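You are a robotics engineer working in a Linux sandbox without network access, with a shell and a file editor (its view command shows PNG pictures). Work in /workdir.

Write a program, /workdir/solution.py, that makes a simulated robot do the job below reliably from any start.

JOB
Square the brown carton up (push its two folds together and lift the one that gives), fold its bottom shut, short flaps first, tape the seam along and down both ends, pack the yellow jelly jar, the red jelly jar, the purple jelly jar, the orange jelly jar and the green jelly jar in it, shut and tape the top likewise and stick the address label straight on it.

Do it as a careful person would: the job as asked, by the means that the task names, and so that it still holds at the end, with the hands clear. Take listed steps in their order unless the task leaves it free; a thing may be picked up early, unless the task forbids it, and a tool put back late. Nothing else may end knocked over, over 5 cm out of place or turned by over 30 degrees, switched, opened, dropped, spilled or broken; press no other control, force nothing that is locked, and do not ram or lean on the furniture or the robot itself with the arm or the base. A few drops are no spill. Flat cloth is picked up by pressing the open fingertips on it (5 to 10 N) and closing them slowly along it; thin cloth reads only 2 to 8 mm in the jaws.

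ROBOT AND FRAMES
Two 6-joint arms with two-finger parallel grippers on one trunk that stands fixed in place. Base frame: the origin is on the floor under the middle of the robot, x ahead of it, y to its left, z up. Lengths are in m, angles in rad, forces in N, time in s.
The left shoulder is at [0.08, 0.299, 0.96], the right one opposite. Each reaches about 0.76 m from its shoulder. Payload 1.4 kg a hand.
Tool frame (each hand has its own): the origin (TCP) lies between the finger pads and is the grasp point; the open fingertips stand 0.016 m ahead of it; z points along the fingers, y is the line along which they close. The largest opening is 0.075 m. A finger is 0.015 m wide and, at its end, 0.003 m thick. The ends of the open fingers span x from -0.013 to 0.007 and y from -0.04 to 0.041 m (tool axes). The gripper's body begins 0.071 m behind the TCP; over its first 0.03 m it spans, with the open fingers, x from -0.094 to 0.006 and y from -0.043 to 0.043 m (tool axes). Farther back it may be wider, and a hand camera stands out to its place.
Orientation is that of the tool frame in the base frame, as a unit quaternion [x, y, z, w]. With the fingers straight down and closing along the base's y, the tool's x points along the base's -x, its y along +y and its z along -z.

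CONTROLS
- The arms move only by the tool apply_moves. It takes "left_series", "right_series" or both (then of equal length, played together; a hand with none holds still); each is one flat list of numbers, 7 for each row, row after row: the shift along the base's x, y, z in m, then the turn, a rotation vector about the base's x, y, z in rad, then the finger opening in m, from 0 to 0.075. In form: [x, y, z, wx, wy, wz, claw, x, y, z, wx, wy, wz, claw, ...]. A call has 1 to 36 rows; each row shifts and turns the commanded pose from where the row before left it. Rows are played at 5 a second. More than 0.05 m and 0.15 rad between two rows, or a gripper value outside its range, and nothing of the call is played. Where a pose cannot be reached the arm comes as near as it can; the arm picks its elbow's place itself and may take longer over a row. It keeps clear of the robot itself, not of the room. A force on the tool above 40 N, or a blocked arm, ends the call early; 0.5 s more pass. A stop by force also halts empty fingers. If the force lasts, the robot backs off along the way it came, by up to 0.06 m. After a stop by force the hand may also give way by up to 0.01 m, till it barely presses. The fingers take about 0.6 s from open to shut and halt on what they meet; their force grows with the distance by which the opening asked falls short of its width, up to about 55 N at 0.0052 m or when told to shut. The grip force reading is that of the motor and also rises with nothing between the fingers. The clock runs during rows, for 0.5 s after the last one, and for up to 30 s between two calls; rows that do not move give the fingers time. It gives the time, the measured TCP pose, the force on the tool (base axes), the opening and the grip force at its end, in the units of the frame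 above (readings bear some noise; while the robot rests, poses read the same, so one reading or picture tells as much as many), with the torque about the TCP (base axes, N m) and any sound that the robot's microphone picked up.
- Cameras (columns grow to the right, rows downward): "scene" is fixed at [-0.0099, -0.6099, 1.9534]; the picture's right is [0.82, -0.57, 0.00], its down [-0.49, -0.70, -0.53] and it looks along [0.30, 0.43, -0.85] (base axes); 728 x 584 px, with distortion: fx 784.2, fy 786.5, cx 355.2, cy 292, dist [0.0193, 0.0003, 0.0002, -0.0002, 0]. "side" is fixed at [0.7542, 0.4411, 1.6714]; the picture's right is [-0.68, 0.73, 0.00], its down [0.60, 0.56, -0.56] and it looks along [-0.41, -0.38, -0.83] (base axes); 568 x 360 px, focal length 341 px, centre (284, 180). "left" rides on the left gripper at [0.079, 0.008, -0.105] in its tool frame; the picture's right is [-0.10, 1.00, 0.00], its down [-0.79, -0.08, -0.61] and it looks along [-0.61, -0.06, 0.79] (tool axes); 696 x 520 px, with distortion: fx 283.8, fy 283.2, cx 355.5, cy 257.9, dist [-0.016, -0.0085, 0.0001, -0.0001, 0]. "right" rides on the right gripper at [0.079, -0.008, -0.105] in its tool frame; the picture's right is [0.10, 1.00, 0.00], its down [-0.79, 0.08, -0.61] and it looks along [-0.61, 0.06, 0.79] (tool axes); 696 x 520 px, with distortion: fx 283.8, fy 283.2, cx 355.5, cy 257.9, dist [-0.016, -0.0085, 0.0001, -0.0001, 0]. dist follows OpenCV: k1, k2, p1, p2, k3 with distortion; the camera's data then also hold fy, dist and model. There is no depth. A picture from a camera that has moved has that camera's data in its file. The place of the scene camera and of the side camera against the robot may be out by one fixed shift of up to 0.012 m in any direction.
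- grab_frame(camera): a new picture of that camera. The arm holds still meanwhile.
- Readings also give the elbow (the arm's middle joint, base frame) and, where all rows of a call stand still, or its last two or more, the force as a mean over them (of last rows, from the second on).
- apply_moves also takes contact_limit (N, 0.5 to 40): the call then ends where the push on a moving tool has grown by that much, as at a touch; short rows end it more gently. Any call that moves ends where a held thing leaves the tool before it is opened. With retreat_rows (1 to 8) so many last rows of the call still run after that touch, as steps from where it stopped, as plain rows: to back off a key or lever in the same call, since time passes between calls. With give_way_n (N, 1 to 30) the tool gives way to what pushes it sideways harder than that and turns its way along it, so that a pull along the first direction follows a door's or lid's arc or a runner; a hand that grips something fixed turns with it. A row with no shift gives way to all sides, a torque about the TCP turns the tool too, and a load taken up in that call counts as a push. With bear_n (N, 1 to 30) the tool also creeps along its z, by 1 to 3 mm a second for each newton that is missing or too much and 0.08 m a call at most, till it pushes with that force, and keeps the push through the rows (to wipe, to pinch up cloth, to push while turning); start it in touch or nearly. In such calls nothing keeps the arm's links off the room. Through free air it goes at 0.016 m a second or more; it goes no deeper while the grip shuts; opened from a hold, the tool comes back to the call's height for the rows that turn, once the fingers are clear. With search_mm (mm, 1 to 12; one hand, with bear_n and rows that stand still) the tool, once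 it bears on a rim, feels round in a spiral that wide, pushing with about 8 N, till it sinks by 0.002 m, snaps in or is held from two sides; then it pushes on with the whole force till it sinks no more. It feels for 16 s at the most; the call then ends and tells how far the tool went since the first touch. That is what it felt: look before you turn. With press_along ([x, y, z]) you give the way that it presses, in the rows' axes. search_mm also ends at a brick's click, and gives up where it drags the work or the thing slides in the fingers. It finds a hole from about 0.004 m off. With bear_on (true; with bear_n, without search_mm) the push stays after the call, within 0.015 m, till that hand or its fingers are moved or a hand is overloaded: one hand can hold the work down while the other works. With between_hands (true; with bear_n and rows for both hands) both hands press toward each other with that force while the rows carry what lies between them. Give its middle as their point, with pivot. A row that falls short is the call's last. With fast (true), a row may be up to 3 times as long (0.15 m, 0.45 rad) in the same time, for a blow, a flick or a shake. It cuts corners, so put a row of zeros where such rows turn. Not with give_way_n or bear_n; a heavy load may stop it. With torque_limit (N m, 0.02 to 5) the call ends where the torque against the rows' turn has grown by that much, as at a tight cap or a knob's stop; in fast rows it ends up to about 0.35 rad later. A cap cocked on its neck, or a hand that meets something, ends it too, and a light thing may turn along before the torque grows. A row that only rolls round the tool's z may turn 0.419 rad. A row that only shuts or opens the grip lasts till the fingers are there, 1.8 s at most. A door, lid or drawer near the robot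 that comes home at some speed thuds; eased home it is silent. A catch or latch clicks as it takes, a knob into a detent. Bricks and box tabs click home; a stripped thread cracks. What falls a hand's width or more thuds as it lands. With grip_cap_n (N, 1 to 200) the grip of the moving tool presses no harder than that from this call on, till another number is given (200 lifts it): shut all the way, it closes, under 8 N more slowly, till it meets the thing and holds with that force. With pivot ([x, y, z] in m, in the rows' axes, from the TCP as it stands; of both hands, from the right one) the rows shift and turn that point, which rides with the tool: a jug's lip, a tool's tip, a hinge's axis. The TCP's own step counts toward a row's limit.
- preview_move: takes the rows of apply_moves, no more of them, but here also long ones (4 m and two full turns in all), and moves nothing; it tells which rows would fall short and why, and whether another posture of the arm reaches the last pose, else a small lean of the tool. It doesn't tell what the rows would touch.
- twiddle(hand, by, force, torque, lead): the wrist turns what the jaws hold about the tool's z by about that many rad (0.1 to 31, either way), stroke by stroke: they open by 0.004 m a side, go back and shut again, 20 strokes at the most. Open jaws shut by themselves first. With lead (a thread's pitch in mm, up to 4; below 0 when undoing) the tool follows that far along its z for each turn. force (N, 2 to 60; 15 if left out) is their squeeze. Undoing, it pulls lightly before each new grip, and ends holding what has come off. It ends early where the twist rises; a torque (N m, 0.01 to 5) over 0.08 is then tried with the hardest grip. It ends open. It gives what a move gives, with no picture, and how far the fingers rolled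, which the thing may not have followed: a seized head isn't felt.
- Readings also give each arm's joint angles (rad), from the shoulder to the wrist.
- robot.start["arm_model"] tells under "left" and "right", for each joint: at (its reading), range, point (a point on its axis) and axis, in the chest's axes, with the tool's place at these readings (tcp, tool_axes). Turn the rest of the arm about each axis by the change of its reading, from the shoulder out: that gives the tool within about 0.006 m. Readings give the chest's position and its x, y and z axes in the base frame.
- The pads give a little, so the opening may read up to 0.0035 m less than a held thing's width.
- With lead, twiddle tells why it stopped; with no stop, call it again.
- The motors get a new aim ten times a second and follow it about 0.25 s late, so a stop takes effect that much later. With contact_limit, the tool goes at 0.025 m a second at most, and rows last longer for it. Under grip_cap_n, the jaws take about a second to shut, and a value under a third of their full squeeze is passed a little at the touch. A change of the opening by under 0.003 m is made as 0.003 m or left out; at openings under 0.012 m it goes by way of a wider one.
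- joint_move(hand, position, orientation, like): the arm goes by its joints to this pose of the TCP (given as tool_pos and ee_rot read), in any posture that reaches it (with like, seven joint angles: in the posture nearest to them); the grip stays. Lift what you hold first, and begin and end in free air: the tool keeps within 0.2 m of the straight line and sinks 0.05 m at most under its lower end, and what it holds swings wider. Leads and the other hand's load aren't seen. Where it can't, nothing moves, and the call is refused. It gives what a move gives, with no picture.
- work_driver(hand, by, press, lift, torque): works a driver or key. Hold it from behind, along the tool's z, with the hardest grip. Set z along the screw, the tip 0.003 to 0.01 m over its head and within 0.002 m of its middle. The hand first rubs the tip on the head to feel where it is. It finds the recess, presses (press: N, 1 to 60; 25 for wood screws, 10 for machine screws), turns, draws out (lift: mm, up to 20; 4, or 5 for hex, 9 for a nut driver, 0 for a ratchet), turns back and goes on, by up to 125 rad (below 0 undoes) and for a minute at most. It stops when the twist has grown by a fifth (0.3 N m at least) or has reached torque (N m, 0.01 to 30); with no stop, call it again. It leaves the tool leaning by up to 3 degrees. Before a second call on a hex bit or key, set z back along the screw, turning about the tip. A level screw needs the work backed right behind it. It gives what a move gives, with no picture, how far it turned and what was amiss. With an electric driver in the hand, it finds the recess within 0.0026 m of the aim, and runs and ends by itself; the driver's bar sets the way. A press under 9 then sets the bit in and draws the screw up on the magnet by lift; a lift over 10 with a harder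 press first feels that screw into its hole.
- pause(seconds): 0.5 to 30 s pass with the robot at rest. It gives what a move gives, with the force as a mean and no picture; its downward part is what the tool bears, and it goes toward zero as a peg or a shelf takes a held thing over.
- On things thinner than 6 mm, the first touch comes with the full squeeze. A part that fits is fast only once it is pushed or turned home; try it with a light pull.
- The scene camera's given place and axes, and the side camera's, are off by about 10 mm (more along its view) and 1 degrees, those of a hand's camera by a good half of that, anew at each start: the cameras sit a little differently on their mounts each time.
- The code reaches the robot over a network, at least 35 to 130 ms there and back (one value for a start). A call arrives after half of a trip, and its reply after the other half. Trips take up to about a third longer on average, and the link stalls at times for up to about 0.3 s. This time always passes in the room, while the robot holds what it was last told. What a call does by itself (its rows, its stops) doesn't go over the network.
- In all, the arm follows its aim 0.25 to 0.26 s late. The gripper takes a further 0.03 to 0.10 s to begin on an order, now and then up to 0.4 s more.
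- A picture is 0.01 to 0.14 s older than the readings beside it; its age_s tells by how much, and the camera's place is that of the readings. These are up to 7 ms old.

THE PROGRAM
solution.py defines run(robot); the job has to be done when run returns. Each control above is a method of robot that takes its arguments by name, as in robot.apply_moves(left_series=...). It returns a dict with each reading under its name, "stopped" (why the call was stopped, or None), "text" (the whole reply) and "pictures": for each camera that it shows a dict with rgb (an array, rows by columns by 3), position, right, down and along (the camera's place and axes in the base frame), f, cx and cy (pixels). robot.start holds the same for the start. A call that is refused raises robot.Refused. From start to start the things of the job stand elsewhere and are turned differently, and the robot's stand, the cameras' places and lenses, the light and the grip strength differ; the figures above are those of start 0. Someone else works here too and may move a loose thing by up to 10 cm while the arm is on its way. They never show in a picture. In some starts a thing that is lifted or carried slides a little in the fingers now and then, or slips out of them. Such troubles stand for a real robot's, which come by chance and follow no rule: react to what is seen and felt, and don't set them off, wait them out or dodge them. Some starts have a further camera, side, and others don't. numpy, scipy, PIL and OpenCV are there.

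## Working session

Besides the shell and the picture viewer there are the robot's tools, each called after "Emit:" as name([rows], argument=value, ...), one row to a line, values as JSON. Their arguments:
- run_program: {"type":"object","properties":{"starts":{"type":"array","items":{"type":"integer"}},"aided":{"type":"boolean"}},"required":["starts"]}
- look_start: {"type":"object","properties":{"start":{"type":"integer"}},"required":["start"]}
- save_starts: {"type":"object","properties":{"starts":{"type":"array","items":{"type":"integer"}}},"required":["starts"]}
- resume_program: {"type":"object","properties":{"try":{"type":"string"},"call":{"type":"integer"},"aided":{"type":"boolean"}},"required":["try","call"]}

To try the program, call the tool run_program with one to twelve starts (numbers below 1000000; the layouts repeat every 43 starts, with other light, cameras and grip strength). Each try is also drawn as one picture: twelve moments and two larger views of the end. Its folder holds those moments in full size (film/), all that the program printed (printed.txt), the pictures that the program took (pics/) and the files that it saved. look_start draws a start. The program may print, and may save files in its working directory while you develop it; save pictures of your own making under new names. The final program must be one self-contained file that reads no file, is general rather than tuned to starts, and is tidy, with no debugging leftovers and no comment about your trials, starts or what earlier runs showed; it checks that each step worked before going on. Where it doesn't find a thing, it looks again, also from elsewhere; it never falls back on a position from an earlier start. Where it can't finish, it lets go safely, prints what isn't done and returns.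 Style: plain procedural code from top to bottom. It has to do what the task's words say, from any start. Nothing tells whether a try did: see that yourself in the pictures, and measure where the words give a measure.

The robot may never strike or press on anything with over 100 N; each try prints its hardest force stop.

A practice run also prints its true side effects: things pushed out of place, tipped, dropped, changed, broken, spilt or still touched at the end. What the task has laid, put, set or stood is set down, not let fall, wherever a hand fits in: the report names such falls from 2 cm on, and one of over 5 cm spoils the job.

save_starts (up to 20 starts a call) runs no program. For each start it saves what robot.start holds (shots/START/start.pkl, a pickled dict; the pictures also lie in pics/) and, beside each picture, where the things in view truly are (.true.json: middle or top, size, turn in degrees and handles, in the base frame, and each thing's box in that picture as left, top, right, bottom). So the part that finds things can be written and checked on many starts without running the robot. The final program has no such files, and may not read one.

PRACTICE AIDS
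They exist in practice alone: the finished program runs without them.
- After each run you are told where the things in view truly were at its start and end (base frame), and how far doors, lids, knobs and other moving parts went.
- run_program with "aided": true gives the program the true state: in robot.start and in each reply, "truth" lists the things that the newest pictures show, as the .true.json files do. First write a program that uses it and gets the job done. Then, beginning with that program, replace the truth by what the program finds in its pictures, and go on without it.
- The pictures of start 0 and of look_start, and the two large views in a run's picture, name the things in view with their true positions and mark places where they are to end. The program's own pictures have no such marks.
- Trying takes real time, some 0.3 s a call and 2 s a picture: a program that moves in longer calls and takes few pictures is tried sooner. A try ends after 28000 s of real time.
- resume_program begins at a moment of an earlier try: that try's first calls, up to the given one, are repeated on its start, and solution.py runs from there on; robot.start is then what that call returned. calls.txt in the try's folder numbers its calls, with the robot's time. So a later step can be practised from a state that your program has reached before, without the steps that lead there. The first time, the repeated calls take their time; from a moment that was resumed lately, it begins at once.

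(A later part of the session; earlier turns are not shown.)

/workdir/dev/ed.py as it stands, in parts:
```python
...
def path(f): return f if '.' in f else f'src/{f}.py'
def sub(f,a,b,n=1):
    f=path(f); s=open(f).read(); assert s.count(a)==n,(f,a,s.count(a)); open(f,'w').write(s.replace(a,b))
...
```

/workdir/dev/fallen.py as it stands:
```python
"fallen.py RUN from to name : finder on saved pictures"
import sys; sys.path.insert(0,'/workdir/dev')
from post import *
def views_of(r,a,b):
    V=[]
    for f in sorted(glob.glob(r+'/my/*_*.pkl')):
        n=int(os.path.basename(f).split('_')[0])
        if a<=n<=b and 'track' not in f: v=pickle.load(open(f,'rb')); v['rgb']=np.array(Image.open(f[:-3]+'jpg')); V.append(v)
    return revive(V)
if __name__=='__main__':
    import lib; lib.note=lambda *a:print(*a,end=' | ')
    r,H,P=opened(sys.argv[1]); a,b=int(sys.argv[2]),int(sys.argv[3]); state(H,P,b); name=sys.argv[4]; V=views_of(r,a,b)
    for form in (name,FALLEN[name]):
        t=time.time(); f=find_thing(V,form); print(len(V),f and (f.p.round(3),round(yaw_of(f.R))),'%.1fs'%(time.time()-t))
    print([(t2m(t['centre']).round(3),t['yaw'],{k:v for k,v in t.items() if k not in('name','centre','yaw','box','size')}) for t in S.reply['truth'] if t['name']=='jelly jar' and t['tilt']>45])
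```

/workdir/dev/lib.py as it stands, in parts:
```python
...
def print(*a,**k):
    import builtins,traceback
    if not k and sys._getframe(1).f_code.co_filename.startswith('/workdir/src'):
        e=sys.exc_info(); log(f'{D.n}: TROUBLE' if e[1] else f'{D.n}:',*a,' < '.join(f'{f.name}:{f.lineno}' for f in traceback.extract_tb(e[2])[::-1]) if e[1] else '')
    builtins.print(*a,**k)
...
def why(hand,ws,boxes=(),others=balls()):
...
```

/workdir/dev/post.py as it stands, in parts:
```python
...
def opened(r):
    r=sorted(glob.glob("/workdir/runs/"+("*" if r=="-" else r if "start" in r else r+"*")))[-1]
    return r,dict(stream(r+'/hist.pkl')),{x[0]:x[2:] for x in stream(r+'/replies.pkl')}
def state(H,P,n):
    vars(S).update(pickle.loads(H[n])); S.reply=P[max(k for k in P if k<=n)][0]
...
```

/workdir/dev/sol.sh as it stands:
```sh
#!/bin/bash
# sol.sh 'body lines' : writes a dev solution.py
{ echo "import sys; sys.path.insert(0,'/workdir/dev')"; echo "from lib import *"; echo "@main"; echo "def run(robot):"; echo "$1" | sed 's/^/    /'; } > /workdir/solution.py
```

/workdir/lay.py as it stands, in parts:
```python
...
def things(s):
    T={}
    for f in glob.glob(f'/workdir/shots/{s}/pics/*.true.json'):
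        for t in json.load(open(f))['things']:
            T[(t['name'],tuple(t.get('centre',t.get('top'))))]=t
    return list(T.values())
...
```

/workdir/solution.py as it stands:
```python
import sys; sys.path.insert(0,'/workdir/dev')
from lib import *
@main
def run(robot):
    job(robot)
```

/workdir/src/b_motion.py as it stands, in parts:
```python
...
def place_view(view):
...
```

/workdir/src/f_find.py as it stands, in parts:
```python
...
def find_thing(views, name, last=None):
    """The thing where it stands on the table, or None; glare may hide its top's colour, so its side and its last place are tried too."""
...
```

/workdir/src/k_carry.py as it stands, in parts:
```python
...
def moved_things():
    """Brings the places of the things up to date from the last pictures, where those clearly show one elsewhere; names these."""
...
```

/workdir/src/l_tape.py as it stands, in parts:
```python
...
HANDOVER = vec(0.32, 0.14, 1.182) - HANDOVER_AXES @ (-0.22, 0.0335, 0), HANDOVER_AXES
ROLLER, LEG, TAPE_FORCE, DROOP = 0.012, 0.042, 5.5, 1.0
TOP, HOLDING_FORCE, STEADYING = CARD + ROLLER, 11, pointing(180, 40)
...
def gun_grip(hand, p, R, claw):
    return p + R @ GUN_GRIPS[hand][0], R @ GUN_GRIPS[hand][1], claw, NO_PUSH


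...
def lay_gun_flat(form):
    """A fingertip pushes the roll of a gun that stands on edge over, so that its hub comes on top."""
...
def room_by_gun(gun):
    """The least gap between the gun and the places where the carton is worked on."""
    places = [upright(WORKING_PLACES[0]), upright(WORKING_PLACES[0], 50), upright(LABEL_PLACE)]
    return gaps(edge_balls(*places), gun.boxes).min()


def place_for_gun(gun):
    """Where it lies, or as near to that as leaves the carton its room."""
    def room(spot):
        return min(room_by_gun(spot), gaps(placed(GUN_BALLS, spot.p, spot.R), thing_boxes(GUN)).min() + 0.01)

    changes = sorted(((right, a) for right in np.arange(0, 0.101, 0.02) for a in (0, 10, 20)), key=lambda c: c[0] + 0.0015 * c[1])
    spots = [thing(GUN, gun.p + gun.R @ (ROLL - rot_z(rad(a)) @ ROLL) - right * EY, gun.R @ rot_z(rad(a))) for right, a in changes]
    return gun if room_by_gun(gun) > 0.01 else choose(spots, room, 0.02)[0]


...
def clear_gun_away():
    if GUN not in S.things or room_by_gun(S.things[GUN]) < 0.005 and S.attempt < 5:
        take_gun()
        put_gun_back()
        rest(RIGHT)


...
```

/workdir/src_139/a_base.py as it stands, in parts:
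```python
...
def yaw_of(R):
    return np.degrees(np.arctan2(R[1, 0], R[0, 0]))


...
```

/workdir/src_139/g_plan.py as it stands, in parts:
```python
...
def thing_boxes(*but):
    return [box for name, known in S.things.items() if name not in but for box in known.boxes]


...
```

```bash
cd /workdir; grep -n "TROUBLE\|STEP" runs/139_start350/log.txt | head -20; ls runs/139_start350/my | sort -n | awk -F_ '$1>=700' | head -80 | tr '\n' ' '
```

```text
2:0: STEP 0 finding the things 0 0
5:40: STEP 1 squaring the carton up 66 206
24:108: STEP 2 shutting and taping the bottom 158 318
83:346: STEP 3 turning the carton over 521 880
91:383: STEP 4 packing the yellow jar 585 949
103:422: STEP 5 packing the red jar 628 995
113:451: STEP 6 packing the purple jar 668 1038
123:484: STEP 7 packing the orange jar 708 1078
133:521: STEP 8 packing the green jar 754 1126
143:551: STEP 9 shutting and taping the top 796 1170
173:697: TROUBLE shut and tape: a move was stopped (stopped in row 5 (right hand): the held thing left the tool; the commanded pose is now the measured one) play:216 < play:61 < move_both:220 < move:228 < travel:110 < hover:167 < tape_right_half:227 < shut_and_tape:117 < persist:63
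178:757: TROUBLE shut and tape: the tape gun is not to be seen seek:51 < see_thing:69 < approach:89 < take_gun:52 < put_gun_back:70 < shut_and_tape:115 < persist:63
182:810: TROUBLE shut and tape: the tape gun is not to be seen seek:51 < approach:86 < take_gun:52 < put_gun_back:70 < shut_and_tape:115 < persist:63
186:863: TROUBLE shut and tape: the tape gun is not to be seen seek:51 < approach:86 < take_gun:52 < put_gun_back:70 < shut_and_tape:115 < persist:63
190:916: TROUBLE shut and tape: the tape gun is not to be seen seek:51 < approach:86 < take_gun:52 < put_gun_back:70 < shut_and_tape:115 < persist:63
199:989: TROUBLE shut and tape: the tape gun is not to be seen seek:51 < approach:86 < take_gun:52 < tape_right_half:225 < shut_and_tape:117 < persist:63
208:1064: TROUBLE shut and tape: the tape gun is not to be seen seek:51 < approach:86 < take_gun:52 < tape_right_half:225 < shut_and_tape:117 < persist:63
708_left.jpg 708_left.pkl 709_right.jpg 709_right.pkl 710_scene.jpg 710_scene.pkl 710_track.pkl 711_left.jpg 711_left.pkl 712_right.jpg 712_right.pkl 713_scene.jpg 713_scene.pkl 713_track.pkl 716_right.jpg 716_right.pkl 717_scene.jpg 717_scene.pkl 720_left.jpg 720_left.pkl 723_left.jpg 723_left.pkl 726_left.jpg 726_left.pkl 729_left.jpg 729_left.pkl 732_left.jpg 732_left.pkl 735_left.jpg 735_left.pkl 739_right.jpg 739_right.pkl 742_right.jpg 742_right.pkl 745_right.jpg 745_right.pkl 748_right.jpg 748_right.pkl 751_right.jpg 751_right.pkl 754_right.jpg 754_right.pkl 757_scene.jpg 757_scene.pkl 765_left.jpg 765_left.pkl 766_right.jpg 766_right.pkl 767_scene.jpg 767_scene.pkl 767_track.pkl 768_left.jpg 768_left.pkl 769_right.jpg 769_right.pkl 770_scene.jpg 770_scene.pkl 770_track.pkl 773_left.jpg 773_left.pkl 776_left.jpg 776_left.pkl 779_left.jpg 779_left.pkl 782_left.jpg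 782_left.pkl 785_left.jpg 785_left.pkl 788_left.jpg 788_left.pkl 792_right.jpg 792_right.pkl 795_right.jpg 795_right.pkl 798_right.jpg 798_right.pkl 801_right.jpg 801_right.pkl 804_right.jpg 804_right.pkl 
```

```bash
cd /workdir; cat > /tmp/onedge.py <<'E'
import sys; sys.path.insert(0,'/workdir/dev')
from fallen import *
import lib; lib.note=lambda *a:print(*a,end=' | ')
r,H,P=opened('139_start350'); state(H,P,757); S.things.pop(GUN,None); V=views_of(r,718,757)
print(len(V))
for form in (GUN,*ON_EDGE):
    t=time.time(); f=find_thing(V,form); print(form,f and (f.p.round(3),round(yaw_of(f.R)),round(f.score,2)),'%.1fs'%(time.time()-t))
# survey views with flat gun
state(H,P,38); V=views_of(r,1,38); print(len(V)); g=S.things.pop(GUN,None)
for form in (GUN,*ON_EDGE):
    t=time.time(); f=find_thing(V,form); print(form,f and (f.p.round(3),round(yaw_of(f.R)),round(f.score,2)),'%.1fs'%(time.time()-t))
E
python3 /tmp/onedge.py
```

```text
13
tape gun 0.27 0.39 | tape gun None 5.4s
gun on its roll 0.72 0.77 | gun on its roll (array([ 0.413, -0.416,  0.791]), 11, np.float64(0.72)) 2.6s
gun over the table's edge 0.8 0.77 | gun over the table's edge (array([ 0.413, -0.416,  0.792]), 11, np.float64(0.8)) 2.6s
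gun on its roller 0.71 0.77 | gun on its roller (array([ 0.411, -0.416,  0.792]), 11, np.float64(0.71)) 2.6s
18
tape gun 0.48 0.58 | tape gun None 5.3s
gun on its roll 0.34 0.55 | gun on its roll None 7.5s
gun over the table's edge 0.33 0.55 | gun over the table's edge None 7.4s
gun on its roller 0.33 0.54 | gun on its roller None 7.1s
```

```bash
cd /workdir; cat > /tmp/onedge.py <<'E'
import sys; sys.path.insert(0,'/workdir/dev')
from fallen import *
import lib; lib.note=lambda *a:print(*a,end=' | ')
r,H,P=opened('139_start350')
state(H,P,42); V=[place_view(v) for v in views_of(r,1,38)]; print(len(V)); g=S.things.pop(GUN,None)
for form in (GUN,*ON_EDGE):
    t=time.time(); f=find_thing(V,form); print(form,f and (f.p.round(3),round(yaw_of(f.R)),round(f.score,2)),'%.1fs'%(time.time()-t))
state(H,P,757); S.things.pop(GUN,None); V=views_of(r,718,757)
form="gun over the table's edge"
S.things[form]=find_thing(V,form)
lib.travel=lambda h,g:print('travel',h,g[0].round(3))
lib.move=lambda h,*g,**k:print('move',h,[x[0].round(3) for x in g], why(h,g,thing_boxes(form)))
lib.shift=lambda *a,**k:None
lib.rest=lambda *a:None
lay_gun_flat(form)
E
python3 /tmp/onedge.py; cp src/k_carry.py /tmp/k.py; dev/sol.sh "job(robot)"; python3 dev/dry.py | tail -5
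```

```text
18
tape gun 0.97 0.86 | tape gun (array([ 0.668, -0.289,  0.764]), 6, np.float64(0.97)) 1.8s
gun on its roll 0.41 0.63 | gun on its roll None 7.2s
gun over the table's edge 0.42 0.63 | gun over the table's edge None 8.0s
gun on its roller 0.45 0.63 | gun on its roller None 7.8s
gun over the table's edge 0.8 0.77 | flat gun over the table's edge right 0.9689110867544715 [ 0.413 -0.416  0.792] 10.946610201851232 | travel right [ 0.402 -0.359  0.876]
move right [array([ 0.404, -0.369,  0.84 ]), array([ 0.419, -0.447,  0.848])] r0.81j3 | r0.88j3
square carton: need at least one array to concatenate
square carton: need at least one array to concatenate
FAIL Trouble('a step failed again and again') persist:67 < job:126 < run:5 < run:133
end 0 126
```

```bash
cd /workdir; cat dev/dry.py | head -80; python3 dev/dry.py | head -20; cat src/i_open.py
```

```text
"dry run of solution.py on a kinematic stand-in: catches reach problems and typos"
import sys,os,pickle,glob,shutil,re
os.makedirs('/tmp/dry/my',exist_ok=True); os.chdir('/tmp/dry'); [os.remove(f) for f in glob.glob('*.*')]
sys.path.insert(0,'/workdir/dev'); import lib; from lib import *
class Fake:
    class Refused(Exception): pass
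    def __init__(s,n):
        s.start=pickle.load(open(f'/workdir/shots/{n}/start.pkl','rb')); s.r=dict(s.start); s.t=0; s.pics=s.start['pictures']; s.r.pop('pictures'); s.r['truth']=[]; s.r['stopped']=None; s.r['heard']='rip'
    def sync(s):
        for h in HANDS:
            p,R=S.command[h]; q=inverse(h,p,R)[0]
            if S.aim[h][3].any() or S.load[h][0]: q=q-torques(h,q,S.aim[h][3])/STIFFNESS
            k=SIDE[h]; p,R=forward(h,q)
            s.r[h+'_joint angles']=[-k*q[0],q[1],0,q[2],q[3],k*q[4]+np.pi/2,-k*q[5]]; s.r[h+'_tool_pos']=p.tolist(); s.r[h+'_ee_rot']=Rotation.from_matrix(R).as_quat().tolist(); s.r[h+'_opening']=S.aim[h][2]; S.joints[h]=q
        S.reply=s.r
    def apply_moves(s,**k): s.r['time_s']+=0.5+max(len(v) for n,v in k.items() if 'series' in n)/35; return s.r
    def joint_move(s,**k): return s.r
    def pause(s,**k): return s.r
    def grab_frame(s,camera): return {**s.r,'pictures':{camera:s.pics[camera]}}
F=Fake(os.environ.get("START",17)); _p=lib._play; W={}
def _play(rows,**k):
    fn=[f.function for f in inspect.stack(0)[2:] if f.function not in('move','move_both','push_with','shift','settle','play')][0]
    for h,v in rows.items():
        for i in list(range(0,len(v),3))+[len(v)-1]:
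            o=rows[OTHER[h]][i] if OTHER[h] in rows else S.aim[OTHER[h]]; g=pose_balls(h,v[i])
            m=W.setdefault((fn,h[0]),[9]*4)
            for j,x in enumerate((reserve(h,*v[i][:2]),gaps(g,ROBOT_BOXES).min(),gaps(g,[],pose_balls(OTHER[h],o)).min(),gaps(g,thing_boxes()+(carton_boxes() if os.environ.get('CB') else [])).min())): m[j]=min(m[j],x)
    r=_p(rows,**k); F.sync(); return r
lib._play=_play; _i=lib.init
def init(*a,**k): _i(*a,**k); F.sync()
lib.init=init
def _c(name,**a): S.heard+='rip'; return getattr(F,name)(**a)
lib._call=_c
lib.call=lib._call; lib.S.swaying=False; lib.snap=lambda:None
lib.follow_carton=lambda v,b,*a:(b,0.7+b.skew*1e-3); _pin=lib.pin_lip; lib.pin_lip=lambda *a:_pin(*a) or True
lib.has_moved=lambda *a:False; lib.see_carton=lambda *a,**k:0; lib.see_thing=lambda *a,**k:True; lib.tape_missing=lambda h:lib.look_from(h,*END_VIEW[h]) and False; lib.see_gun=lambda h:None; lib.S.views=[]; lib.still_on_feeder=lambda l:False; lib.seen_on_carton=lambda v:True; lib.holds=lambda h,a,b:S.aim[h][2]<0.01 and (b>0.01 or sys._getframe(2).f_code.co_name not in ("busy","fold_shut","fold_short_flaps") or S.box.under<45 and (h==RIGHT or S.box.flaps[2]<5))
def report(): return ' '.join(f"{f}.{h}[{'r%.2f '%m[0]*int(m[0]<0.15)}{'R%.0f '%(m[1]*1e3)*int(m[1]<0)}{'O%.0f '%(m[2]*1e3)*int(m[2]<0)}{'B%.0f'%(m[3]*1e3)*int(m[3]<0.003)}]" for (f,h),m in W.items() if m[0]<0.15 or min(m[1:3])<0 or m[3]<0.003)
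if __name__=='__main__':
    g={}; exec(open(sys.argv[1] if len(sys.argv)>1 else '/workdir/solution.py').read(),g); g['run'](F)
    t=open('log.txt').read() if os.path.exists('log.txt') else ''
    print(t if os.environ.get('V') else '\n'.join([l for l in t.split('\n') if '!' in l or 'FAIL' in l or l[:3]=='end'][-6:])); print(report())
square carton: need at least one array to concatenate
square carton: need at least one array to concatenate
square carton: need at least one array to concatenate
square carton: need at least one array to concatenate
square carton: need at least one array to concatenate
square carton: need at least one array to concatenate
square carton: need at least one array to concatenate
FAIL Trouble('a step failed again and again') persist:67 < job:126 < run:5 < run:133
end 0 126



# ---------------------------------------------------------------- squaring the carton up
# The lying carton's level frame: origin on the table at the near end of the right wall's lower crease, x into the carton, y to the left.

TABLE_EDGE = 0.335
LIP, PIN, PUSHER, FOLD_ARC, OVERBEND, SPRUNG_BACK = -FLAP, 0.09, -0.0635, 0.145, 110, 43
WORKING_PLACES = [(0.42, 0.025, -118), (0.412, 0.015, -117), (0.405, 0.005, -115), (0.4, -0.005, -113)]
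SQUARING_PLACES = [(0.395, -0.02, -110), (0.39, -0.035, -107)]
# Standing the carton up: the shares of the way, of a detour and of the tilt, and the gap under it.
SWING = [(0, 0, 1, 0.003), (0.1, 0.5, 0.85, 0.03), (0.4, 1, 0.55, 0.035), (0.8, 1, 0.2, 0.035), (1, 1, 0, 0.03), (1, 0, 0, 0.012), (1, 0, 0, -0.001)]


def ground(box):
    axes = rot_z(rad(box.yaw + 90))
    return frame(vec(*box.boxes[6][0][:2], box.table) - axes @ vec(WALL / 2, HALF_LENGTH, 0), axes)


def lying(floor, skew):
    middle = floor.middle + floor.axes[:, 1] * (HALF_LENGTH - HALF_WIDTH * np.cos(rad(skew)))
    return carton(*middle[:2], floor.middle[2], yaw_of(floor.axes) - 90, skew, [0] * 4, LYING, 0)


FLAT_SHAPE, OPENING_SHAPE = (edge_balls(*[lying(frame(0 * EZ, np.eye(3)), skew) for skew in skews]) for skews in ([2], [2, 90, OVERBEND]))


def pin_pose(floor, tilt, inside, z, push=(0, 0, 0)):
    return on(floor, (LIP + inside, PIN, z), pointing(0, tilt, -90), 0.0, push)


def fold_pose(floor, R, angle, push=(0, 0, 0), off=0.0):
    a = rad(angle)
    return on(floor, (PUSHER, -0.011 - off - FOLD_ARC * np.cos(a), max(0.007, FOLD_ARC * np.sin(a) - 0.003)), R, 0.0, push)


def opening_hands(floor):
    """The left hand's tilt and the right hand's axes for opening the carton there, and how well all of it fits."""
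    boxes, free = thing_boxes(), room_for(placed(OPENING_SHAPE, floor.middle, floor.axes)) / 0.01
    if free < -0.8:
        return None, None, free - 5
    tilt, left = choose((36, 44), lambda t: spare(LEFT, [pin_pose(floor, t, 0, 0.004)], boxes))
    if left < -0.8:
        return None, None, left - 5
    pinning = pose_balls(LEFT, pin_pose(floor, tilt, 0, 0.004))
    R, right = choose([pointing(h, t, -90) for h, t in ((95, 40), (105, 36), (115, 36), (80, 36), (100, 28))], lambda R: min(
        spare(RIGHT, [fold_pose(floor, R, 0, off=0.02), fold_pose(floor, R, 0), fold_pose(floor, R, 60)], boxes, pinning),
        spare(RIGHT, [fold_pose(floor, R, OVERBEND)], boxes, pinning - (0, 0, 0, 0.012))))
    return tilt, R, min(free, left, right, flap_grip(lying(floor, SPRUNG_BACK))[1] if right > -0.8 else right)


EARLY, DETOURS = np.vstack([0 * EZ, CORNERS[1:-1]]), (0, 0.05, -0.05, 0.1, -0.1)


def way_to_room():
    """The flat carton's level frames on the way to the nearest place where there is room to open it; none if it lies there."""
    def moved(by):
        Q = rot_z(by[2] * rad(500))
        return frame(middle + by * (1, 1, 0) + Q @ (start.middle - middle), Q @ start.axes)

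    def way(by, detours, ample):
        ways = [[moved(by * s + s * (1 - s) * detour) for s in np.linspace(0.1, 1, 10)] for detour in detours]
        return choose(ways, lambda floors: room_for(np.vstack([placed(FLAT_SHAPE, f.middle, f.axes) for f in floors[:-1]])), ample)

    def worth(by):
        floor = moved(by)
        on_table = min((floor.middle + floor.axes @ (LIP, y, 0))[0] + slack - TABLE_EDGE for y, slack in ((PIN, 0), (-0.15, 0.04)))
        value = on_table / 0.01 + 0.8 + (not by.any())
        value = min(value, opening_hands(floor)[2] + 0.3 * (not by.any())) if value > -0.8 else value - 5
        tried.append((value, by))
        return value - 20 * (value > -0.8 and way(by, by * EARLY, enough)[1] < enough)

    start, middle, enough, tried = ground(S.box), S.box.middle * (1, 1, 0), min(0.003, room_for(edge_balls(S.box)) - 0.002), []
    options = [0.02 * vec(x, y, a) for x in range(-6, 7) for y in range(-6, 10) for a in range(-4, 5)]
    by, value = choose(sorted(options, key=np.linalg.norm), worth)
    if value < 0.5:
        finer = [near + 0.007 * d for _, near in sorted(tried, key=lambda t: -t[0])[:12] for d in (*CORNERS, *np.eye(3), *-np.eye(3))]
        by, value = choose([by, *finer], worth)
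    note("slide", by * (1, 1, 500), round(value, 2))
    if not by.any() or value <= -0.8:
        return []
    detours = [*(by * EARLY), *(vec(x * by[0], y, a) for x in (0, 1, -1) for y in DETOURS for a in DETOURS)]
    floors, room = way(by, detours, 0.015)
    note("way", round(room, 3), round(way(by, by * EARLY, enough)[1], 3))
    return [start, *floors[1::2]]


def slide_carton(floors):
    """Slides the flat carton under a fingertip of each hand, unless it has been moved meanwhile; it stops where the carton sticks."""
    def hands(floor, up, push=0, coming_from=None):
        waypoints = {}
        for hand, y in ((LEFT, 0.16), (RIGHT, -0.08)):
            tip = vec(-0.02, y, 0.011 + up)
            came = tip - (coming_from.middle + coming_from.axes @ tip - floor.middle) @ floor.axes if coming_from else 0 * EZ
            drag = 0.5 * came / max(np.linalg.norm(came), 0.005)
            waypoints[hand] = on(floor, tip, pointing(-25 * SIDE[hand], 18, -60 * SIDE[hand]), 0.0, push * (drag - EZ))
        return waypoints

    for hand, waypoint in hands(floors[0], 0.035).items():
        travel(hand, waypoint)
    if see_carton(0.006, 2) > 0.02:
        return
    together(hands(floors[0], -0.002), hands(floors[0], 0, 4), speed=0.06)
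    for last, floor in zip(floors, floors[1:]):
        together(*[hands(floor, 0, 4, last)] * 2, speed=0.06)
        note("leg", *[(miss(h)[:2] * 1000).round() for h in HANDS], [force(h)[2].round() for h in HANDS])
        if max(map(off_aim, HANDS)) > 0.02:
            break
    else:
        together(hands(floor, 0, 4), speed=0.06)
        settle(*HANDS, within=0.003, most=3)
    ease(*HANDS)
    together(hands(floor, 0.05), speed=0.1)
    S.box = lying(floor, 2)
    see_carton(0.012, 4)


def pin_lip(floor, tilt):
    """Sets the left fingertips on the strip of the lower layer that stands out from under the upper one; tells if they are on it."""
    move(LEFT, pin_pose(floor, tilt, 0.02, 0.022), pin_pose(floor, tilt, 0.02, 0.012, (0, 0, -4)), speed=0.04)
    top = tip_in(floor, LEFT)[2]
    move(LEFT, pin_pose(floor, tilt, 0.02, top + 0.01), pin_pose(floor, tilt, -0.008, top + 0.01), pin_pose(floor, tilt, -0.008, top - 0.004), speed=0.06)
    settle(LEFT, within=0.001)
    move(LEFT, pin_pose(floor, tilt, 0.003, top - 0.004), pin_pose(floor, tilt, 0.009, top - 0.01), speed=0.015)
    push_with(LEFT, floor.axes @ (1, 0, -6))
    note("lip", top * 1000, tip_in(floor, LEFT) * 1000)
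    return 0.005 < top - tip_in(floor, LEFT)[2] < 0.0092


def open_carton():
    """Holds the lower layer down and pushes the right fold up and over, so that the creases keep the carton open."""
    floor = ground(S.box)
    tilt, R, fit = opening_hands(floor)
    if fit < -0.8:
        raise Trouble("there is no room to open the carton")
    travel(LEFT, pin_pose(floor, tilt, -0.01, 0.045))
    travel(RIGHT, backed(fold_pose(floor, R, 0, off=0.015), 0.05))
    moved = see_carton(0.004, 1)
    check_things()
    S.table, floor = S.box.table, ground(S.box)
    if moved < 0.015 and pin_lip(floor, tilt):
        push_with(LEFT, floor.axes @ (3, 0, -20))
        see_carton(0.004, 1)
        floor = ground(S.box)
        move(RIGHT, fold_pose(floor, R, 0, off=0.005), speed=0.08)
        settle(RIGHT)
        move(RIGHT, fold_pose(floor, R, 0, off=-0.011), speed=0.02)
        move_both({RIGHT: [fold_pose(floor, R, 0, (0, 8, -1))], LEFT: [pose(LEFT, push=floor.axes @ (3, -4, -20))]})
        move(RIGHT, *[fold_pose(floor, R, a, (0, 8, 0)) for a in (6, 12, 20, 30, 40)], speed=0.04)
        note("fold", tip_in(floor, RIGHT) * 1000, force(RIGHT), tsum())
        move(RIGHT, *[fold_pose(floor, R, a, (0, f, 0)) for a, f in ((50, 7), (65, 5), (80, 5), (95, 5), (OVERBEND, 5))], speed=0.08)
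        note("fold", tip_in(floor, RIGHT) * 1000, force(RIGHT), tsum())
        move(RIGHT, *[fold_pose(floor, R, a, (0, f, 0)) for a, f in ((100, 2), (85, 0), (70, 0), (50, 0))], fold_pose(floor, R, 45, off=0.05), speed=0.1)
    ease(LEFT)
    move(LEFT, pin_pose(floor, tilt, -0.02, 0.025), pin_pose(floor, tilt, -0.04, 0.06), speed=0.06)
    rest(LEFT)
    views = [look(camera) for camera in CAMERAS]
    S.box, _ = max((follow_carton(views, lying(floor, skew), 0.01, 3, spread, 2) for skew, spread in ((SPRUNG_BACK, 8), (2, 0))), key=lambda fit: fit[1])


def open_up():
    for _ in range(4):
        for _ in range(3):
            floors = way_to_room()
            if not floors:
                break
            slide_carton(floors)
            check_things()
        open_carton()
        if S.box.skew > 25:
            return
    raise Trouble("the carton does not open")


def flap_pose(base, skew, u, tilt, droop=0, claw=0.05):
    """The right hand on the long flap at +w, its jaws turned out of the flap's plane by droop."""
    place = vec(HALF_WIDTH * np.cos(rad(skew)) + u, HALF_WIDTH * np.sin(rad(skew)) + CARD / 2, FLAP - 0.017)
    return base.middle + base.axes @ place, base.axes @ rot_x(-rad(droop)) @ pointing(180, tilt), claw, NO_PUSH


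def flap_grip(box):
    """The grip on the lying carton's upper flap as (place along it, tilt, droop), and how well it fits."""
    return choose([(0.025, tilt, droop) for droop in (12, 20, 30) for tilt in (40, 30, 50)],
                  lambda grip: spare(RIGHT, [flap_pose(box, box.skew, *grip)], thing_boxes(), back=0.05))


def aloft(box, over, yaw, pitch, gap):
    """The carton's frame, tipped by pitch from standing, with its body over a place and its lowest corner by gap above the table."""
    corners = (np.vstack([m + (CORNERS * half) @ A.T for m, A, half in box.boxes]) - box.middle) @ box.axes
    axes = rot_z(rad(yaw)) @ rot_x(rad(pitch))
    return frame(vec(*(over + axes[:, 2] * WALL / 2)[:2], S.table + gap - (corners @ axes[2]).min()), axes)


def check_flap(hand):
    if not holds_flap(hand):
        raise Trouble(f"the {hand} hand has no hold of its flap")


def upright(place, skew=90):
    """The standing carton with its far wall where that of the squared carton at this place is."""
    middle = vec(*place[:2], 0) + rot_z(rad(place[2])) @ (HALF_WIDTH * vec(-np.cos(rad(skew)), 1 - np.sin(rad(skew)), 0))
    return carton(*middle[:2], S.table, place[2], skew, [0] * 4, STANDING, 90)


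def working_place(skew):
    """The middle and the yaw that let both hands work on the standing carton, and leave room for it as long as it is askew."""
    place, _ = choose(WORKING_PLACES + SQUARING_PLACES * int(skew < 70), lambda at: min(
        room_for(edge_balls(upright(at))), 0.008 + room_for(edge_balls(upright(at, skew))) if skew < 70 else 1), 0.02)
    return upright(place, skew).middle * (1, 1, 0), place[2]


def stand_up():
    """Takes the lying carton by its upper flap, swings it under the hand and sets it down on its far end; the hand keeps hold."""
    def swing(aside):
        return [aloft(box, body(box) + share * (goal - body(box)) + away * aside, box.yaw + share * (yaw - box.yaw), pitch * (90 - droop), gap)
                for share, away, pitch, gap in SWING]

    grip, _ = flap_grip(S.box)
    travel(RIGHT, backed(flap_pose(S.box, S.box.skew, *grip), 0.05))
    see_carton(0.004, 1, 2, 2)
    check_things()
    box, (u, tilt, droop), relaxed = S.box, grip, min(S.box.skew + 6, 90)
    goal, yaw = working_place(relaxed)
    note("place", *goal[:2], yaw)
    move(RIGHT, flap_pose(box, box.skew, *grip), speed=0.08)
    shift(RIGHT, 0.008 * EZ, speed=0.02, claw=0.0)
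    shift(RIGHT, 0.012 * EZ, speed=0.03)
    check_flap(RIGHT)
    steps, _ = choose([swing(aside * vec(-0.4, -1, 0)) for aside in (0, 0.02, 0.04, 0.06)], lambda steps: room_on_way(steps[1:5]), 0.025)
    note("swing", _)
    path = [flap_pose(step, box.skew, u, tilt, claw=0.0) for step in steps]
    move(RIGHT, *path[:-1], speed=0.1)
    settle(RIGHT)
    move(RIGHT, path[-1], speed=0.03)
    check_flap(RIGHT)
    expect(x=goal[0], y=goal[1], yaw=yaw, stance=STANDING, skew=relaxed)
    see_carton(0.008, 3, 8 if box.skew < 70 else 3, 4)
```

```bash
cd /workdir; sed -i 's/^lib.has_moved=lambda \*a:False;/lib.check_things=lambda:None; lib.has_moved=lambda *a:False;/' dev/dry.py; grep -n "moved_things\|check_things" src/* dev/quick.py; python3 dev/dry.py | tail -5
```

```text
src/i_open.py:138:    check_things()
src/i_open.py:167:            check_things()
src/i_open.py:220:    check_things()
src/k_carry.py:63:def moved_things():
src/k_carry.py:76:def check_things():
src/k_carry.py:77:    moved = moved_things()
dev/quick.py:19:for k,v in dict(move_both=move_both,travel=travel,where=lambda h:S.aim[h][:2],settle=no,see_carton=lambda *a:0,note=no,holds=lambda *a:True,holds_flap=lambda h:h in PIN_,still_on_feeder=lambda l:False,seen_on_carton=lambda v:True,check_things=no,tape_missing=lambda h:lib.look_from(h,*END_VIEW[h]) and False,see_gun=no,see_thing=lambda *a:True,has_moved=lambda *a:False,look=no,
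end 0 905
travel.l[r0.04 ] travel.r[r0.04 ] together.l[r0.11 ] together.r[r0.04 R-0 ] stand_up.r[r0.10 ] fold.r[r0.04 ] close.l[O-17 B-15] turn_far_flap.r[r0.04 ] let_go_of_flap.r[r0.11 ] let_go_of_flap.l[r0.10 ] close.r[r0.12 O-17 B-15] roll.r[O-5 ] roll.l[O-5 ] lift_off.l[r0.14 ] hand_over.r[O-17 ] hand_over.l[O-17 ] set_down.r[B-14] take_jar.l[r0.14 ] pack_jar.l[r0.04 ] set_down.l[B-14] take_jar.r[r0.04 ] pack_jar.r[r0.04 ] take_label.l[B-3]
```

```bash
cd /workdir; cat > /tmp/gun378.py <<'E'
import sys; sys.path.insert(0,'/workdir/dev')
from fallen import *
import lib; lib.note=lambda *a:print(*a,end=' | ')
r,H,P=opened('139_start378')
fs=sorted(glob.glob(r+'/my/*_track.pkl'))[:5]
for f in fs:
    n=int(os.path.basename(f).split('_')[0])
    state(H,P,n); S.views=views_of(r,n-2,n)
    g=S.things[GUN]
    m=moved_things(); print(n,m)
    if m:
        g2=S.things[GUN]; print(g.p,yaw_of(g.R),g2.p,yaw_of(g2.R),room_by_gun(g),room_by_gun(g2))
        s=place_for_gun(g2); print(s.p,yaw_of(s.R),room_by_gun(s))
        print(why(RIGHT,[gun_grip(RIGHT,s.p,s.R,0.05),gun_grip(RIGHT,g2.p,g2.R,0.05)],thing_boxes(GUN)+S.box.boxes))
        print([(n,t.p.round(2)) for n,t in S.things.items()], S.box.middle, S.box.yaw)
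        break
E
python3 /tmp/gun378.py
```

```text
46 []
tape gun 0.78 0.55 | yellow 0.53 0.6 | green 0.18 0.28 | 61 ['tape gun']
[ 0.626 -0.235  0.762] 11.048847602337762 [ 0.701 -0.223  0.764] -12.257611422616892 0.025937459734276733 0.007290410945866644
[ 0.713 -0.226  0.764] -2.2576114226168924 0.024605811835382907
r1.12jS T62#24 | r0.99jS T62#24 B9#26
[('tape gun', array([ 0.7 , -0.22,  0.76])), ('address label', array([0.58, 0.36, 0.81])), ('green', array([ 0.39, -0.37,  0.73])), ('purple', array([0.37, 0.54, 0.73])), ('red', array([0.35, 0.36, 0.73])), ('yellow', array([ 0.4 , -0.45,  0.73])), ('orange', array([0.62, 0.21, 0.73]))] [0.406 0.077 0.739] -93.71960459016755
```

```bash
cd /workdir; python3 - <<'E'
import sys; sys.path.insert(0,'dev')
from ed import *
sub('l_tape',"return gun if room_by_gun(gun) > 0.01 else","return gun if room_by_gun(gun) > GUN_ROOM else")
sub('l_tape',"room_by_gun(S.things[GUN]) < 0.005 and","room_by_gun(S.things[GUN]) < GUN_ROOM and")
sub('l_tape',"ROLLER, LEG, TAPE_FORCE, DROOP = 0.012, 0.042, 5.5, 1.0","ROLLER, LEG, TAPE_FORCE, DROOP, GUN_ROOM = 0.012, 0.042, 5.5, 1.0, 0.016")
E
python3 dev/dry.py | tail -2 | cut -c1-100; sed -n 1,219p src/n_jars.py
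```

```text
end 0 905
travel.l[r0.04 ] travel.r[r0.04 ] together.l[r0.11 ] together.r[r0.04 R-0 ] stand_up.r[r0.10 ] fold.


# ---------------------------------------------------------------- the jars

# For each hand, the places in the carton that it can fill: u, w, and the hand's heading and tilt there.
SLOTS = {LEFT: [(-0.075, -0.014, 0, -12), (0.075, -0.014, 180, -12), (0.0, -0.016, 0, -6)],
         RIGHT: [(0.039, 0.042, -100, -12), (-0.039, 0.042, -90, -12), (0.0, -0.042, 75, -12)]}
PACKING_TILT, RIGHTING, FLOOR, TIGHT = -12, (0, -30), 2 * CARD, -0.5


def jar_grip(p, heading, tilt, claw=0.07):
    """From above the fingers hold the lid; from the side they reach farther round the jar."""
    R, height, short = pointing(heading, tilt), np.interp(tilt, (20, 60), (0.057, 0.047)), np.interp(tilt, (15, 45), (0.008, 0))
    return p + height * EZ - short * R[:, 2] + 0.003 * R[:, 0], R, claw, NO_PUSH


def jar_heading(hand, name, p, tilt, packing=False):
    """The hand's heading for a jar that stands at p, and how well it fits, now or when the carton stands ready for packing."""
    outward = np.degrees(np.arctan2(*(p - ARM_BASE[hand])[1::-1]))
    boxes = thing_boxes(name) + (upright(WORKING_PLACES[0]).boxes if packing and S.box.stance == LYING else S.box.boxes)
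    return choose([outward + a * s for a in (0, 20, 40, 60, 75, 90, 100, 108) for s in (1, -1)],
                  lambda heading: spare(hand, [jar_grip(p, heading, tilt)], boxes, back=0.05), 0.7)


def holds_jar(hand):
    return holds(hand, 0.04, 0.068)


def check_jar(hand):
    if not holds_jar(hand):
        raise Trouble(f"the {hand} hand has no hold of the jar")


def take_jar(hand, name, tilt):
    def grip_on(jar):
        heading, fit = jar_heading(hand, name, jar.p, tilt)
        if fit < TIGHT:
            raise Trouble(f"the {name} jar cannot be gripped")
        return jar_grip(jar.p, heading, tilt)

    goal = approach(hand, name, grip_on, 0.07)
    move(hand, backed(goal, 0.03), speed=0.1)
    settle(hand, within=0.003)
    if S.attempt < 3 and has_moved(name, hand):
        raise Trouble(f"the {name} jar is no longer between the fingers")
    move(hand, goal, speed=0.06)
    note("reach", miss(hand)[:3] @ goal[1] * 1000)
    if miss(hand)[:3] @ goal[1][:, 2] > 0.012:
        raise Trouble(f"something keeps the fingers from the {name} jar")
    settle(hand)
    close(hand)
    check_jar(hand)
    (place, R), p, axes = where(hand), S.things[name].p, goal[1] @ pointing(0, tilt).T
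    hold(hand, name, p + axes[:, 1] * (axes[:, 1] @ (place - p)), axes)
    move(hand, *[bring(hand, held_pose(hand)[0] + z * EZ, axes) for z in (0.02, 0.06, 0.1)], speed=0.12)
    check_jar(hand)


def carry_jar(hand, p, R):
    travel(hand, bring(hand, p, R))
    check_jar(hand)


def put_jar(hand, p, R):
    carry_jar(hand, p + 0.1 * EZ, R)
    set_down(hand, p, R, min(opening(hand) + 0.022, WIDE))
    move(hand, backed(S.aim[hand], 0.07), speed=0.1)


def stand_jar(hand, spot):
    """Sets the jar down on the table."""
    tilt = np.degrees(np.arctan2(S.grip[hand].R[2, 0], -S.grip[hand].R[2, 2]))
    put_jar(hand, spot, rot_z(rad(jar_heading(hand, S.grip[hand].name, spot, tilt)[0])))


def hands_for(name):
    return sorted(HANDS, key=lambda hand: -SIDE[hand] * S.things[name].p[1])


def in_the_way(p):
    """Whether a jar there hinders opening the carton or turning it over."""
    if S.box.under > 45:
        return False
    swept = [box for skew in (2, OVERBEND) for box in lying(ground(S.box), skew).boxes]
    return (p[0] < 0.58 and -0.23 < p[1] < 0.3) or (p[0] < 0.61 and abs(p[1]) < 0.2) or room_round(p, swept) < 0.03


def room_round(p, boxes):
    return gaps(balls((*p + 0.03 * EZ, JAR_RADIUS)), boxes)[0]


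def fetching(hand, name, packing=False):
    """The hand's tilt for taking the jar from where it stands, and how well it fits."""
    return choose(range(0, 60, 4), lambda tilt: jar_heading(hand, name, S.things[name].p, tilt, packing)[1], 0.7)


def free_spots(hand, name):
    """Places on the hand's side where the jar would be out of the way, roomy and near ones first."""
    def room(spot):
        return min(room_round(spot, thing_boxes(name) + S.box.boxes), room_round(spot, thing_boxes(*set(S.things) - {GUN})) - 0.03)

    spots = [vec(x, y * SIDE[hand], S.table) for x in (0.37, 0.395, 0.42, 0.445, 0.47) for y in np.arange(S.reach[hand], 0.2, -0.02)]
    return sorted((s for s in spots if room(s) > 0.015 and not in_the_way(s)),
                  key=lambda s: 0.1 * np.linalg.norm(s - S.things[name].p) - min(room(s), 0.05))


def parking(hand, name):
    """The hand's tilt for moving the jar, a spot for it, and how well both fit."""
    tilt, fit = fetching(hand, name)
    spot, fit_there = choose(free_spots(hand, name) * int(fit > TIGHT),
                             lambda s: min(jar_heading(hand, name, s, tilt)[1], jar_heading(hand, name, s, PACKING_TILT, True)[1]), 0.7)
    return tilt, spot, min(fit, fit_there)


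def park_jar(name):
    """Stands the jar where it is out of the way and can be gripped for packing."""
    hand, fit = choose(hands_for(name), lambda h: parking(h, name)[2], 0.5)
    if fit < TIGHT:
        raise Trouble(f"the {name} jar cannot be moved")
    tilt, spot, _ = parking(hand, name)
    note("park", name, hand, tilt, spot, fit)
    take_jar(hand, name, tilt)
    stand_jar(hand, spot)
    rest(hand)


def side_grip(p, R, turned, tilt):
    """Round a fallen jar, with the hand heading toward its lid or foot; or from end to end, if it is turned across."""
    axes = R @ pointing(turned, tilt)
    return p + R @ (0.013 * (turned % 180 == 0), 0, 0.002) + 0.003 * axes[:, 0], axes, WIDE, NO_PUSH


def move_fallen_jar(hand, fallen, grip, p, R):
    goal = approach(hand, fallen, lambda jar: side_grip(jar.p, jar.R, *grip), 0.07)
    move(hand, backed(goal, 0.03), goal, speed=0.06)
    settle(hand)
    close(hand)
    check_jar(hand)
    jar, closing = S.things[fallen], goal[1][:, 1]
    hold(hand, fallen, jar.p + closing * (closing @ (where(hand)[0] - jar.p)), jar.R)
    shift(hand, 0.1 * EZ, speed=0.12)
    put_jar(hand, p, R)


def right_jar(name):
    """Stands a fallen jar up at a free spot; if the grip for that does not fit where it lies, it is first laid there."""
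    def fit(hand, p, R, grip):
        return spare(hand, [side_grip(p, R, *grip)], thing_boxes(fallen) + S.box.boxes, back=0.05)

    def laid(spot, yaw):
        return spot + JAR_RADIUS * EZ, rot_z(rad(yaw))

    def stood(spot, yaw):
        return spot + JAR_HEIGHT / 2 * EZ, rot_z(rad(yaw)) @ rot_y(-np.pi / 2)

    def best_yaw(spot, posed, *grips):
        return choose(range(0, 360, 15), lambda yaw: min(fit(hand, *posed(spot, yaw), g) for g in grips), 0.7)

    fallen, jar = FALLEN[name], S.things[FALLEN[name]]
    options = [(hand, (turned + across, tilt)) for across in (0, 90) for tilt in (RIGHTING[1], 0, -15, 15, 30, 45)
               for hand in hands_for(fallen) for turned in (0, 180)]
    (hand, grip), here = choose(options, lambda option: fit(option[0], jar.p, jar.R, option[1]), 0.5)
    spot, there = choose(free_spots(hand, fallen), lambda s: min(best_yaw(s, stood, RIGHTING)[1], best_yaw(s, laid, grip, RIGHTING)[1]), 0.5)
    note("right", hand, grip, here, spot, there)
    if min(here, there) < TIGHT:
        raise Trouble(f"the {name} jar has fallen over where it cannot be gripped")
    if grip != RIGHTING:
        move_fallen_jar(hand, fallen, grip, *laid(spot, best_yaw(spot, laid, grip, RIGHTING)[0]))
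    move_fallen_jar(hand, fallen, RIGHTING, *stood(spot, best_yaw(spot, stood, RIGHTING)[0]))
    del S.things[fallen]
    S.things[name] = thing(name, spot, np.eye(3))
    rest(hand)


def packing_hand(name):
    """The hand that can grip the jar for packing and has a slot left, or None."""
    for hand in hands_for(name):
        if len(S.packed[hand]) < 3 and jar_heading(hand, name, S.things[name].p, PACKING_TILT)[1] > 0.5:
            return hand
    return None


def clear_the_way():
    """Moves the jars that are in the carton's way, or would be out of reach behind it."""
    for name in JARS:
        if name not in S.things:
            seek(name)
    for name in sorted(JARS, key=lambda n: S.things[n].p[0]):
        if in_the_way(S.things[name].p) or all(fetching(hand, name, True)[1] < 0.5 for hand in hands_for(name)):
            park_jar(name)


def pack_jar(name):
    """Lowers the jar into its slot: nearer the middle at first, and leaning till the gripper's back has passed the flaps' edges."""
    def over_slot(height, inward, lean=0):
        place = vec(u, w, height - WALL - CARD) - inward * unit((u, 2 * w, 0))
        return S.box.middle + S.box.axes @ place, S.box.axes @ rot_z(rad(heading)) @ rot_y(-rad(lean))

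    if name not in S.things:
        seek(name)
    if not packing_hand(name):
        park_jar(name)
    hand = packing_hand(name)
    u, w, heading, tilt = SLOTS[hand][len(S.packed[hand])]
    take_jar(hand, name, tilt)
    carry_jar(hand, *over_slot(0.2, 0.02))
    see_carton(0.005, 2)
    way = [reachable(hand, bring(hand, *over_slot(*step))) for step in ((0.2, 0.02), (0.15, 0.02), (0.11, 0.01, 6), (0.075, 0.004, 6), (0.05, 0.002))]
    for stretch in (way[:2], way[2:4], way[4:]):
        move(hand, *stretch, speed=0.08)
        settle(hand, within=0.003, most=3)
        note("in", miss(hand)[:3] * 1000, herr(name, *held_pose(hand)), terr(S.box))
        if not holds_jar(hand) or np.linalg.norm(miss(hand)[:3]) > 0.012:
            raise Trouble(f"the {name} jar does not go in")
    set_down(hand, *over_slot(FLOOR, 0), 0.056)
    S.packed[hand].append(name)
    del S.things[name]
    move(hand, *[(p, R, 0.056, NO_PUSH) for p, R, _, _ in way[::-1][:-1]], speed=0.12)
    rest(hand)
```

```bash
cd /workdir; sed -n 170,178p runs/139_start350/log.txt | cut -c1-200; sed -n '696,712p' runs/139_start350/calls.txt | cut -c1-100; python3 - <<'E'
import sys; sys.path.insert(0,'/workdir/dev')
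from post import *
r,H,P=opened('139_start350'); state(H,P,705); print(S.gun_place, S.grip, S.untaped, S.things.keys(), S.attempt)
E
```

```text
691: thing tape gun h[0 -3 1]r[-1 -2 1]
#697 apply_moves stopped in row 5 (right hand): the held thing left the tool; the commanded pose is now the measured one
#697 [985] travel R[0.466 -0.359 0.956] e[0 0 0] r0 F[0 1 -1] o0 g34 STOP stopped in row 5 (right hand): the held thing left the tool; the commanded pose
697: TROUBLE shut and tape: a move was stopped (stopped in row 5 (right hand): the held thing left the tool; the commanded pose is now the measured one) play:216 < play:61 < move_both:220 < move:228 <
710: see 0.67 (0.423,0.025) t-0 y-118 s91 [86 90 55 51] | err[0 0 3] y-0.2 s-1 t90 bt53 ft52 lt88 rt88 rw88
713: see 0.67 (0.423,0.025) t-0 y-118 s90 [86 86 55 51] | err[0 0 3] y-0.2 s-1 t90 bt53 ft52 lt88 rt88 rw88
717: tape gun 0.13 0.35
757: tape gun 0.26 0.39
757: TROUBLE shut and tape: the tape gun is not to be seen seek:51 < see_thing:69 < approach:89 < take_gun:52 < put_gun_back:70 < shut_and_tape:115 < persist:63
696 982.1 s apply_moves
697 984.6 s apply_moves
698 985.5 s apply_moves
699 987.5 s apply_moves
700 988.4 s apply_moves
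701 989.8 s apply_moves
702 991.1 s apply_moves
703 991.9 s joint_move
704 996.0 s apply_moves
705 996.8 s joint_move
706 999.1 s apply_moves
707 1000.1 s pause
708 1000.2 s grab_frame
709 1000.3 s grab_frame
710 1000.3 s grab_frame
711 1002.7 s grab_frame
712 1002.8 s grab_frame
namespace(p=array([ 0.668, -0.29 ,  0.765]), R=array([[ 0.995, -0.097,  0.   ],
       [ 0.097,  0.995,  0.   ],
       [ 0.   ,  0.   ,  1.   ]]), score=np.float64(0.8915129491898279), boxes=[(array([ 0.44 , -0.278,  0.765]), array([[ 0.995, -0.097,  0.   ],
       [ 0.097,  0.995,  0.   ],
       [ 0.   ,  0.   ,  1.   ]]), array([0.063, 0.009, 0.015])), (array([ 0.561, -0.24 ,  0.765]), array([[ 0.995, -0.097,  0.   ],
       [ 0.097,  0.995,  0.   ],
       [ 0.   ,  0.   ,  1.   ]]), array([0.049, 0.02 , 0.025])), (array([ 0.561, -0.24 ,  0.765]), array([[ 0.635, -0.773,  0.   ],
       [ 0.773,  0.635,  0.   ],
       [ 0.   ,  0.   ,  1.   ]]), array([0.049, 0.02 , 0.025])), (array([ 0.561, -0.24 ,  0.765]), array([[-0.097, -0.995,  0.   ],
       [ 0.995, -0.097,  0.   ],
       [ 0.   ,  0.   ,  1.   ]]), array([0.049, 0.02 , 0.025])), (array([ 0.561, -0.24 ,  0.765]), array([[-0.773, -0.635,  0.   ],
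       [ 0.635, -0.773,  0.   ],
       [ 0.   ,  0.   ,  1.   ]]), array([0.049, 0.02 , 0.025])), (array([ 0.668, -0.29 ,  0.765]), array([[ 0.995, -0.097,  0.   ],
       [ 0.097,  0.995,  0.   ],
       [ 0.   ,  0.   ,  1.   ]]), array([0.01 , 0.004, 0.025])), (array([ 0.668, -0.29 ,  0.765]), array([[ 0.635, -0.773,  0.   ],
       [ 0.773,  0.635,  0.   ],
       [ 0.   ,  0.   ,  1.   ]]), array([0.01 , 0.004, 0.025])), (array([ 0.668, -0.29 ,  0.765]), array([[-0.097, -0.995,  0.   ],
       [ 0.995, -0.097,  0.   ],
       [ 0.   ,  0.   ,  1.   ]]), array([0.01 , 0.004, 0.025])), (array([ 0.668, -0.29 ,  0.765]), array([[-0.773, -0.635,  0.   ],
       [ 0.635, -0.773,  0.   ],
       [ 0.   ,  0.   ,  1.   ]]), array([0.01 , 0.004, 0.025]))]) {'left': None, 'right': None} {'right', 'left'} dict_keys(['address label', 'tape gun']) 0
```

```bash
cd /workdir; dev/sol.sh "init(robot,'139_start350',706); job(robot,9)"; cat solution.py
```

```text
import sys; sys.path.insert(0,'/workdir/dev')
from lib import *
@main
def run(robot):
    init(robot,'139_start350',706); job(robot,9)
```

Emit:
resume_program(try="139_start350", call=706, aided=true)

```text
start 350: the program ran to its end; ended at 1727 s after 453 calls; force stops 0; side effects: pc gun on the floor; picture: runs/140_start350/film.png
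truly, at the start (base frame, m): jelly jar middle [0.404, 0.309, 0.772], turned -67.0 degrees; brown carton inside top [0.45, 0.135, 0.818], turned -90.0 degrees; jelly jar middle [0.388, 0.486, 0.772], turned -109.0 degrees; jelly jar middle [0.435, 0.399, 0.772], turned 92.0 degrees; jelly jar middle [0.544, -0.376, 0.772], turned -138.0 degrees; jelly jar middle [0.374, -0.433, 0.772], turned 126.0 degrees; address label middle [0.59, 0.355, 0.815], turned -90.0 degrees; red tape gun middle [0.539, -0.253, 0.769], turned 5.0 degrees; parcel twine middle [0.66, -0.44, 0.778], turned -90.0 degrees; brown carton right bottom flap middle [0.41, -0.05, 0.744], turned to -0.0 degrees (shut 90.0, open 0.0)
truly, at the end (base frame, m): brown carton middle [0.506, -0.01, 0.792], turned -118.0 degrees; jelly jar middle [0.461, 0.098, 0.78], turned -167.0 degrees; brown carton inside top [0.438, 0.027, 0.748], turned -118.0 degrees; jelly jar middle [0.388, -0.035, 0.78], turned -78.0 degrees; jelly jar middle [0.422, 0.034, 0.776], turned -41.0 degrees; jelly jar middle [0.459, -0.03, 0.779], turned -62.0 degrees; jelly jar middle [0.494, 0.039, 0.779], turned -58.0 degrees; address label middle [0.59, 0.355, 0.815], turned -90.0 degrees; brown carton back top flap middle [0.395, 0.045, 0.866], turned to 52.7 degrees (shut 90.0, open 0.0); brown carton left top flap middle [0.473, 0.089, 0.84], turned to 88.5 degrees (shut 90.0, open 0.0); brown carton back wall middle [0.368, 0.059, 0.792], turned to 91.9 degrees (shut 90.0, open 0.0); brown carton right wall middle [0.384, -0.074, 0.792], turned to 88.1 degrees (shut 90.0, open 0.0); brown carton right top flap middle [0.401, -0.04, 0.84], turned to 88.5 degrees (shut 90.0, open 0.0); brown carton left wall middle [0.49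, 0.123, 0.792], turned to 88.1 degrees (shut 90.0, open 0.0); brown carton front top flap middle [0.479, 0.005, 0.866], turned to 52.6 degrees (shut 90.0, open 0.0); brown carton left bottom flap middle [0.473, 0.089, 0.745], turned to 89.7 degrees (shut 90.0, open 0.0)
truly, parts that move: brown carton right bottom flap turns from 90 (shut) to 0 (open) degrees: -0 at the start, -1.2 to 100 on the way, 89.7 at the end; brown carton left bottom flap turns from 90 (shut) to 0 (open) degrees: 0 at the start, 0 to 96.8 on the way, 89.7 at the end; brown carton front bottom flap turns from 90 (shut) to 0 (open) degrees: 0 at the start, -8 to 90.3 on the way, 90 at the end; brown carton left wall turns from 90 (shut) to 0 (open) degrees: 2 at the start, 2 to 108 on the way, 88.1 at the end; brown carton left top flap turns from 90 (shut) to 0 (open) degrees: 0 at the start, -0.6 to 103.8 on the way, 88.5 at the end; brown carton front top flap turns from 90 (shut) to 0 (open) degrees: 0 at the start, -12.7 to 90.3 on the way, 52.6 at the end; brown carton back bottom flap turns from 90 (shut) to 0 (open) degrees: 0 at the start, -13 to 90.3 on the way, 90 at the end; brown carton right wall turns from 90 (shut) to 0 (open) degrees: 2 at the start, 2 to 108 on the way, 88.1 at the end
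shut and tape: the tape gun is not to be seen
shut and tape: the tape gun is not to be seen
shut and tape: the tape gun is not to be seen
shut and tape: the tape gun is not to be seen
shut and tape: the tape gun is not to be seen
shut and tape: the tape gun is not to be seen
shut and tape: the tape gun is not to be seen
```

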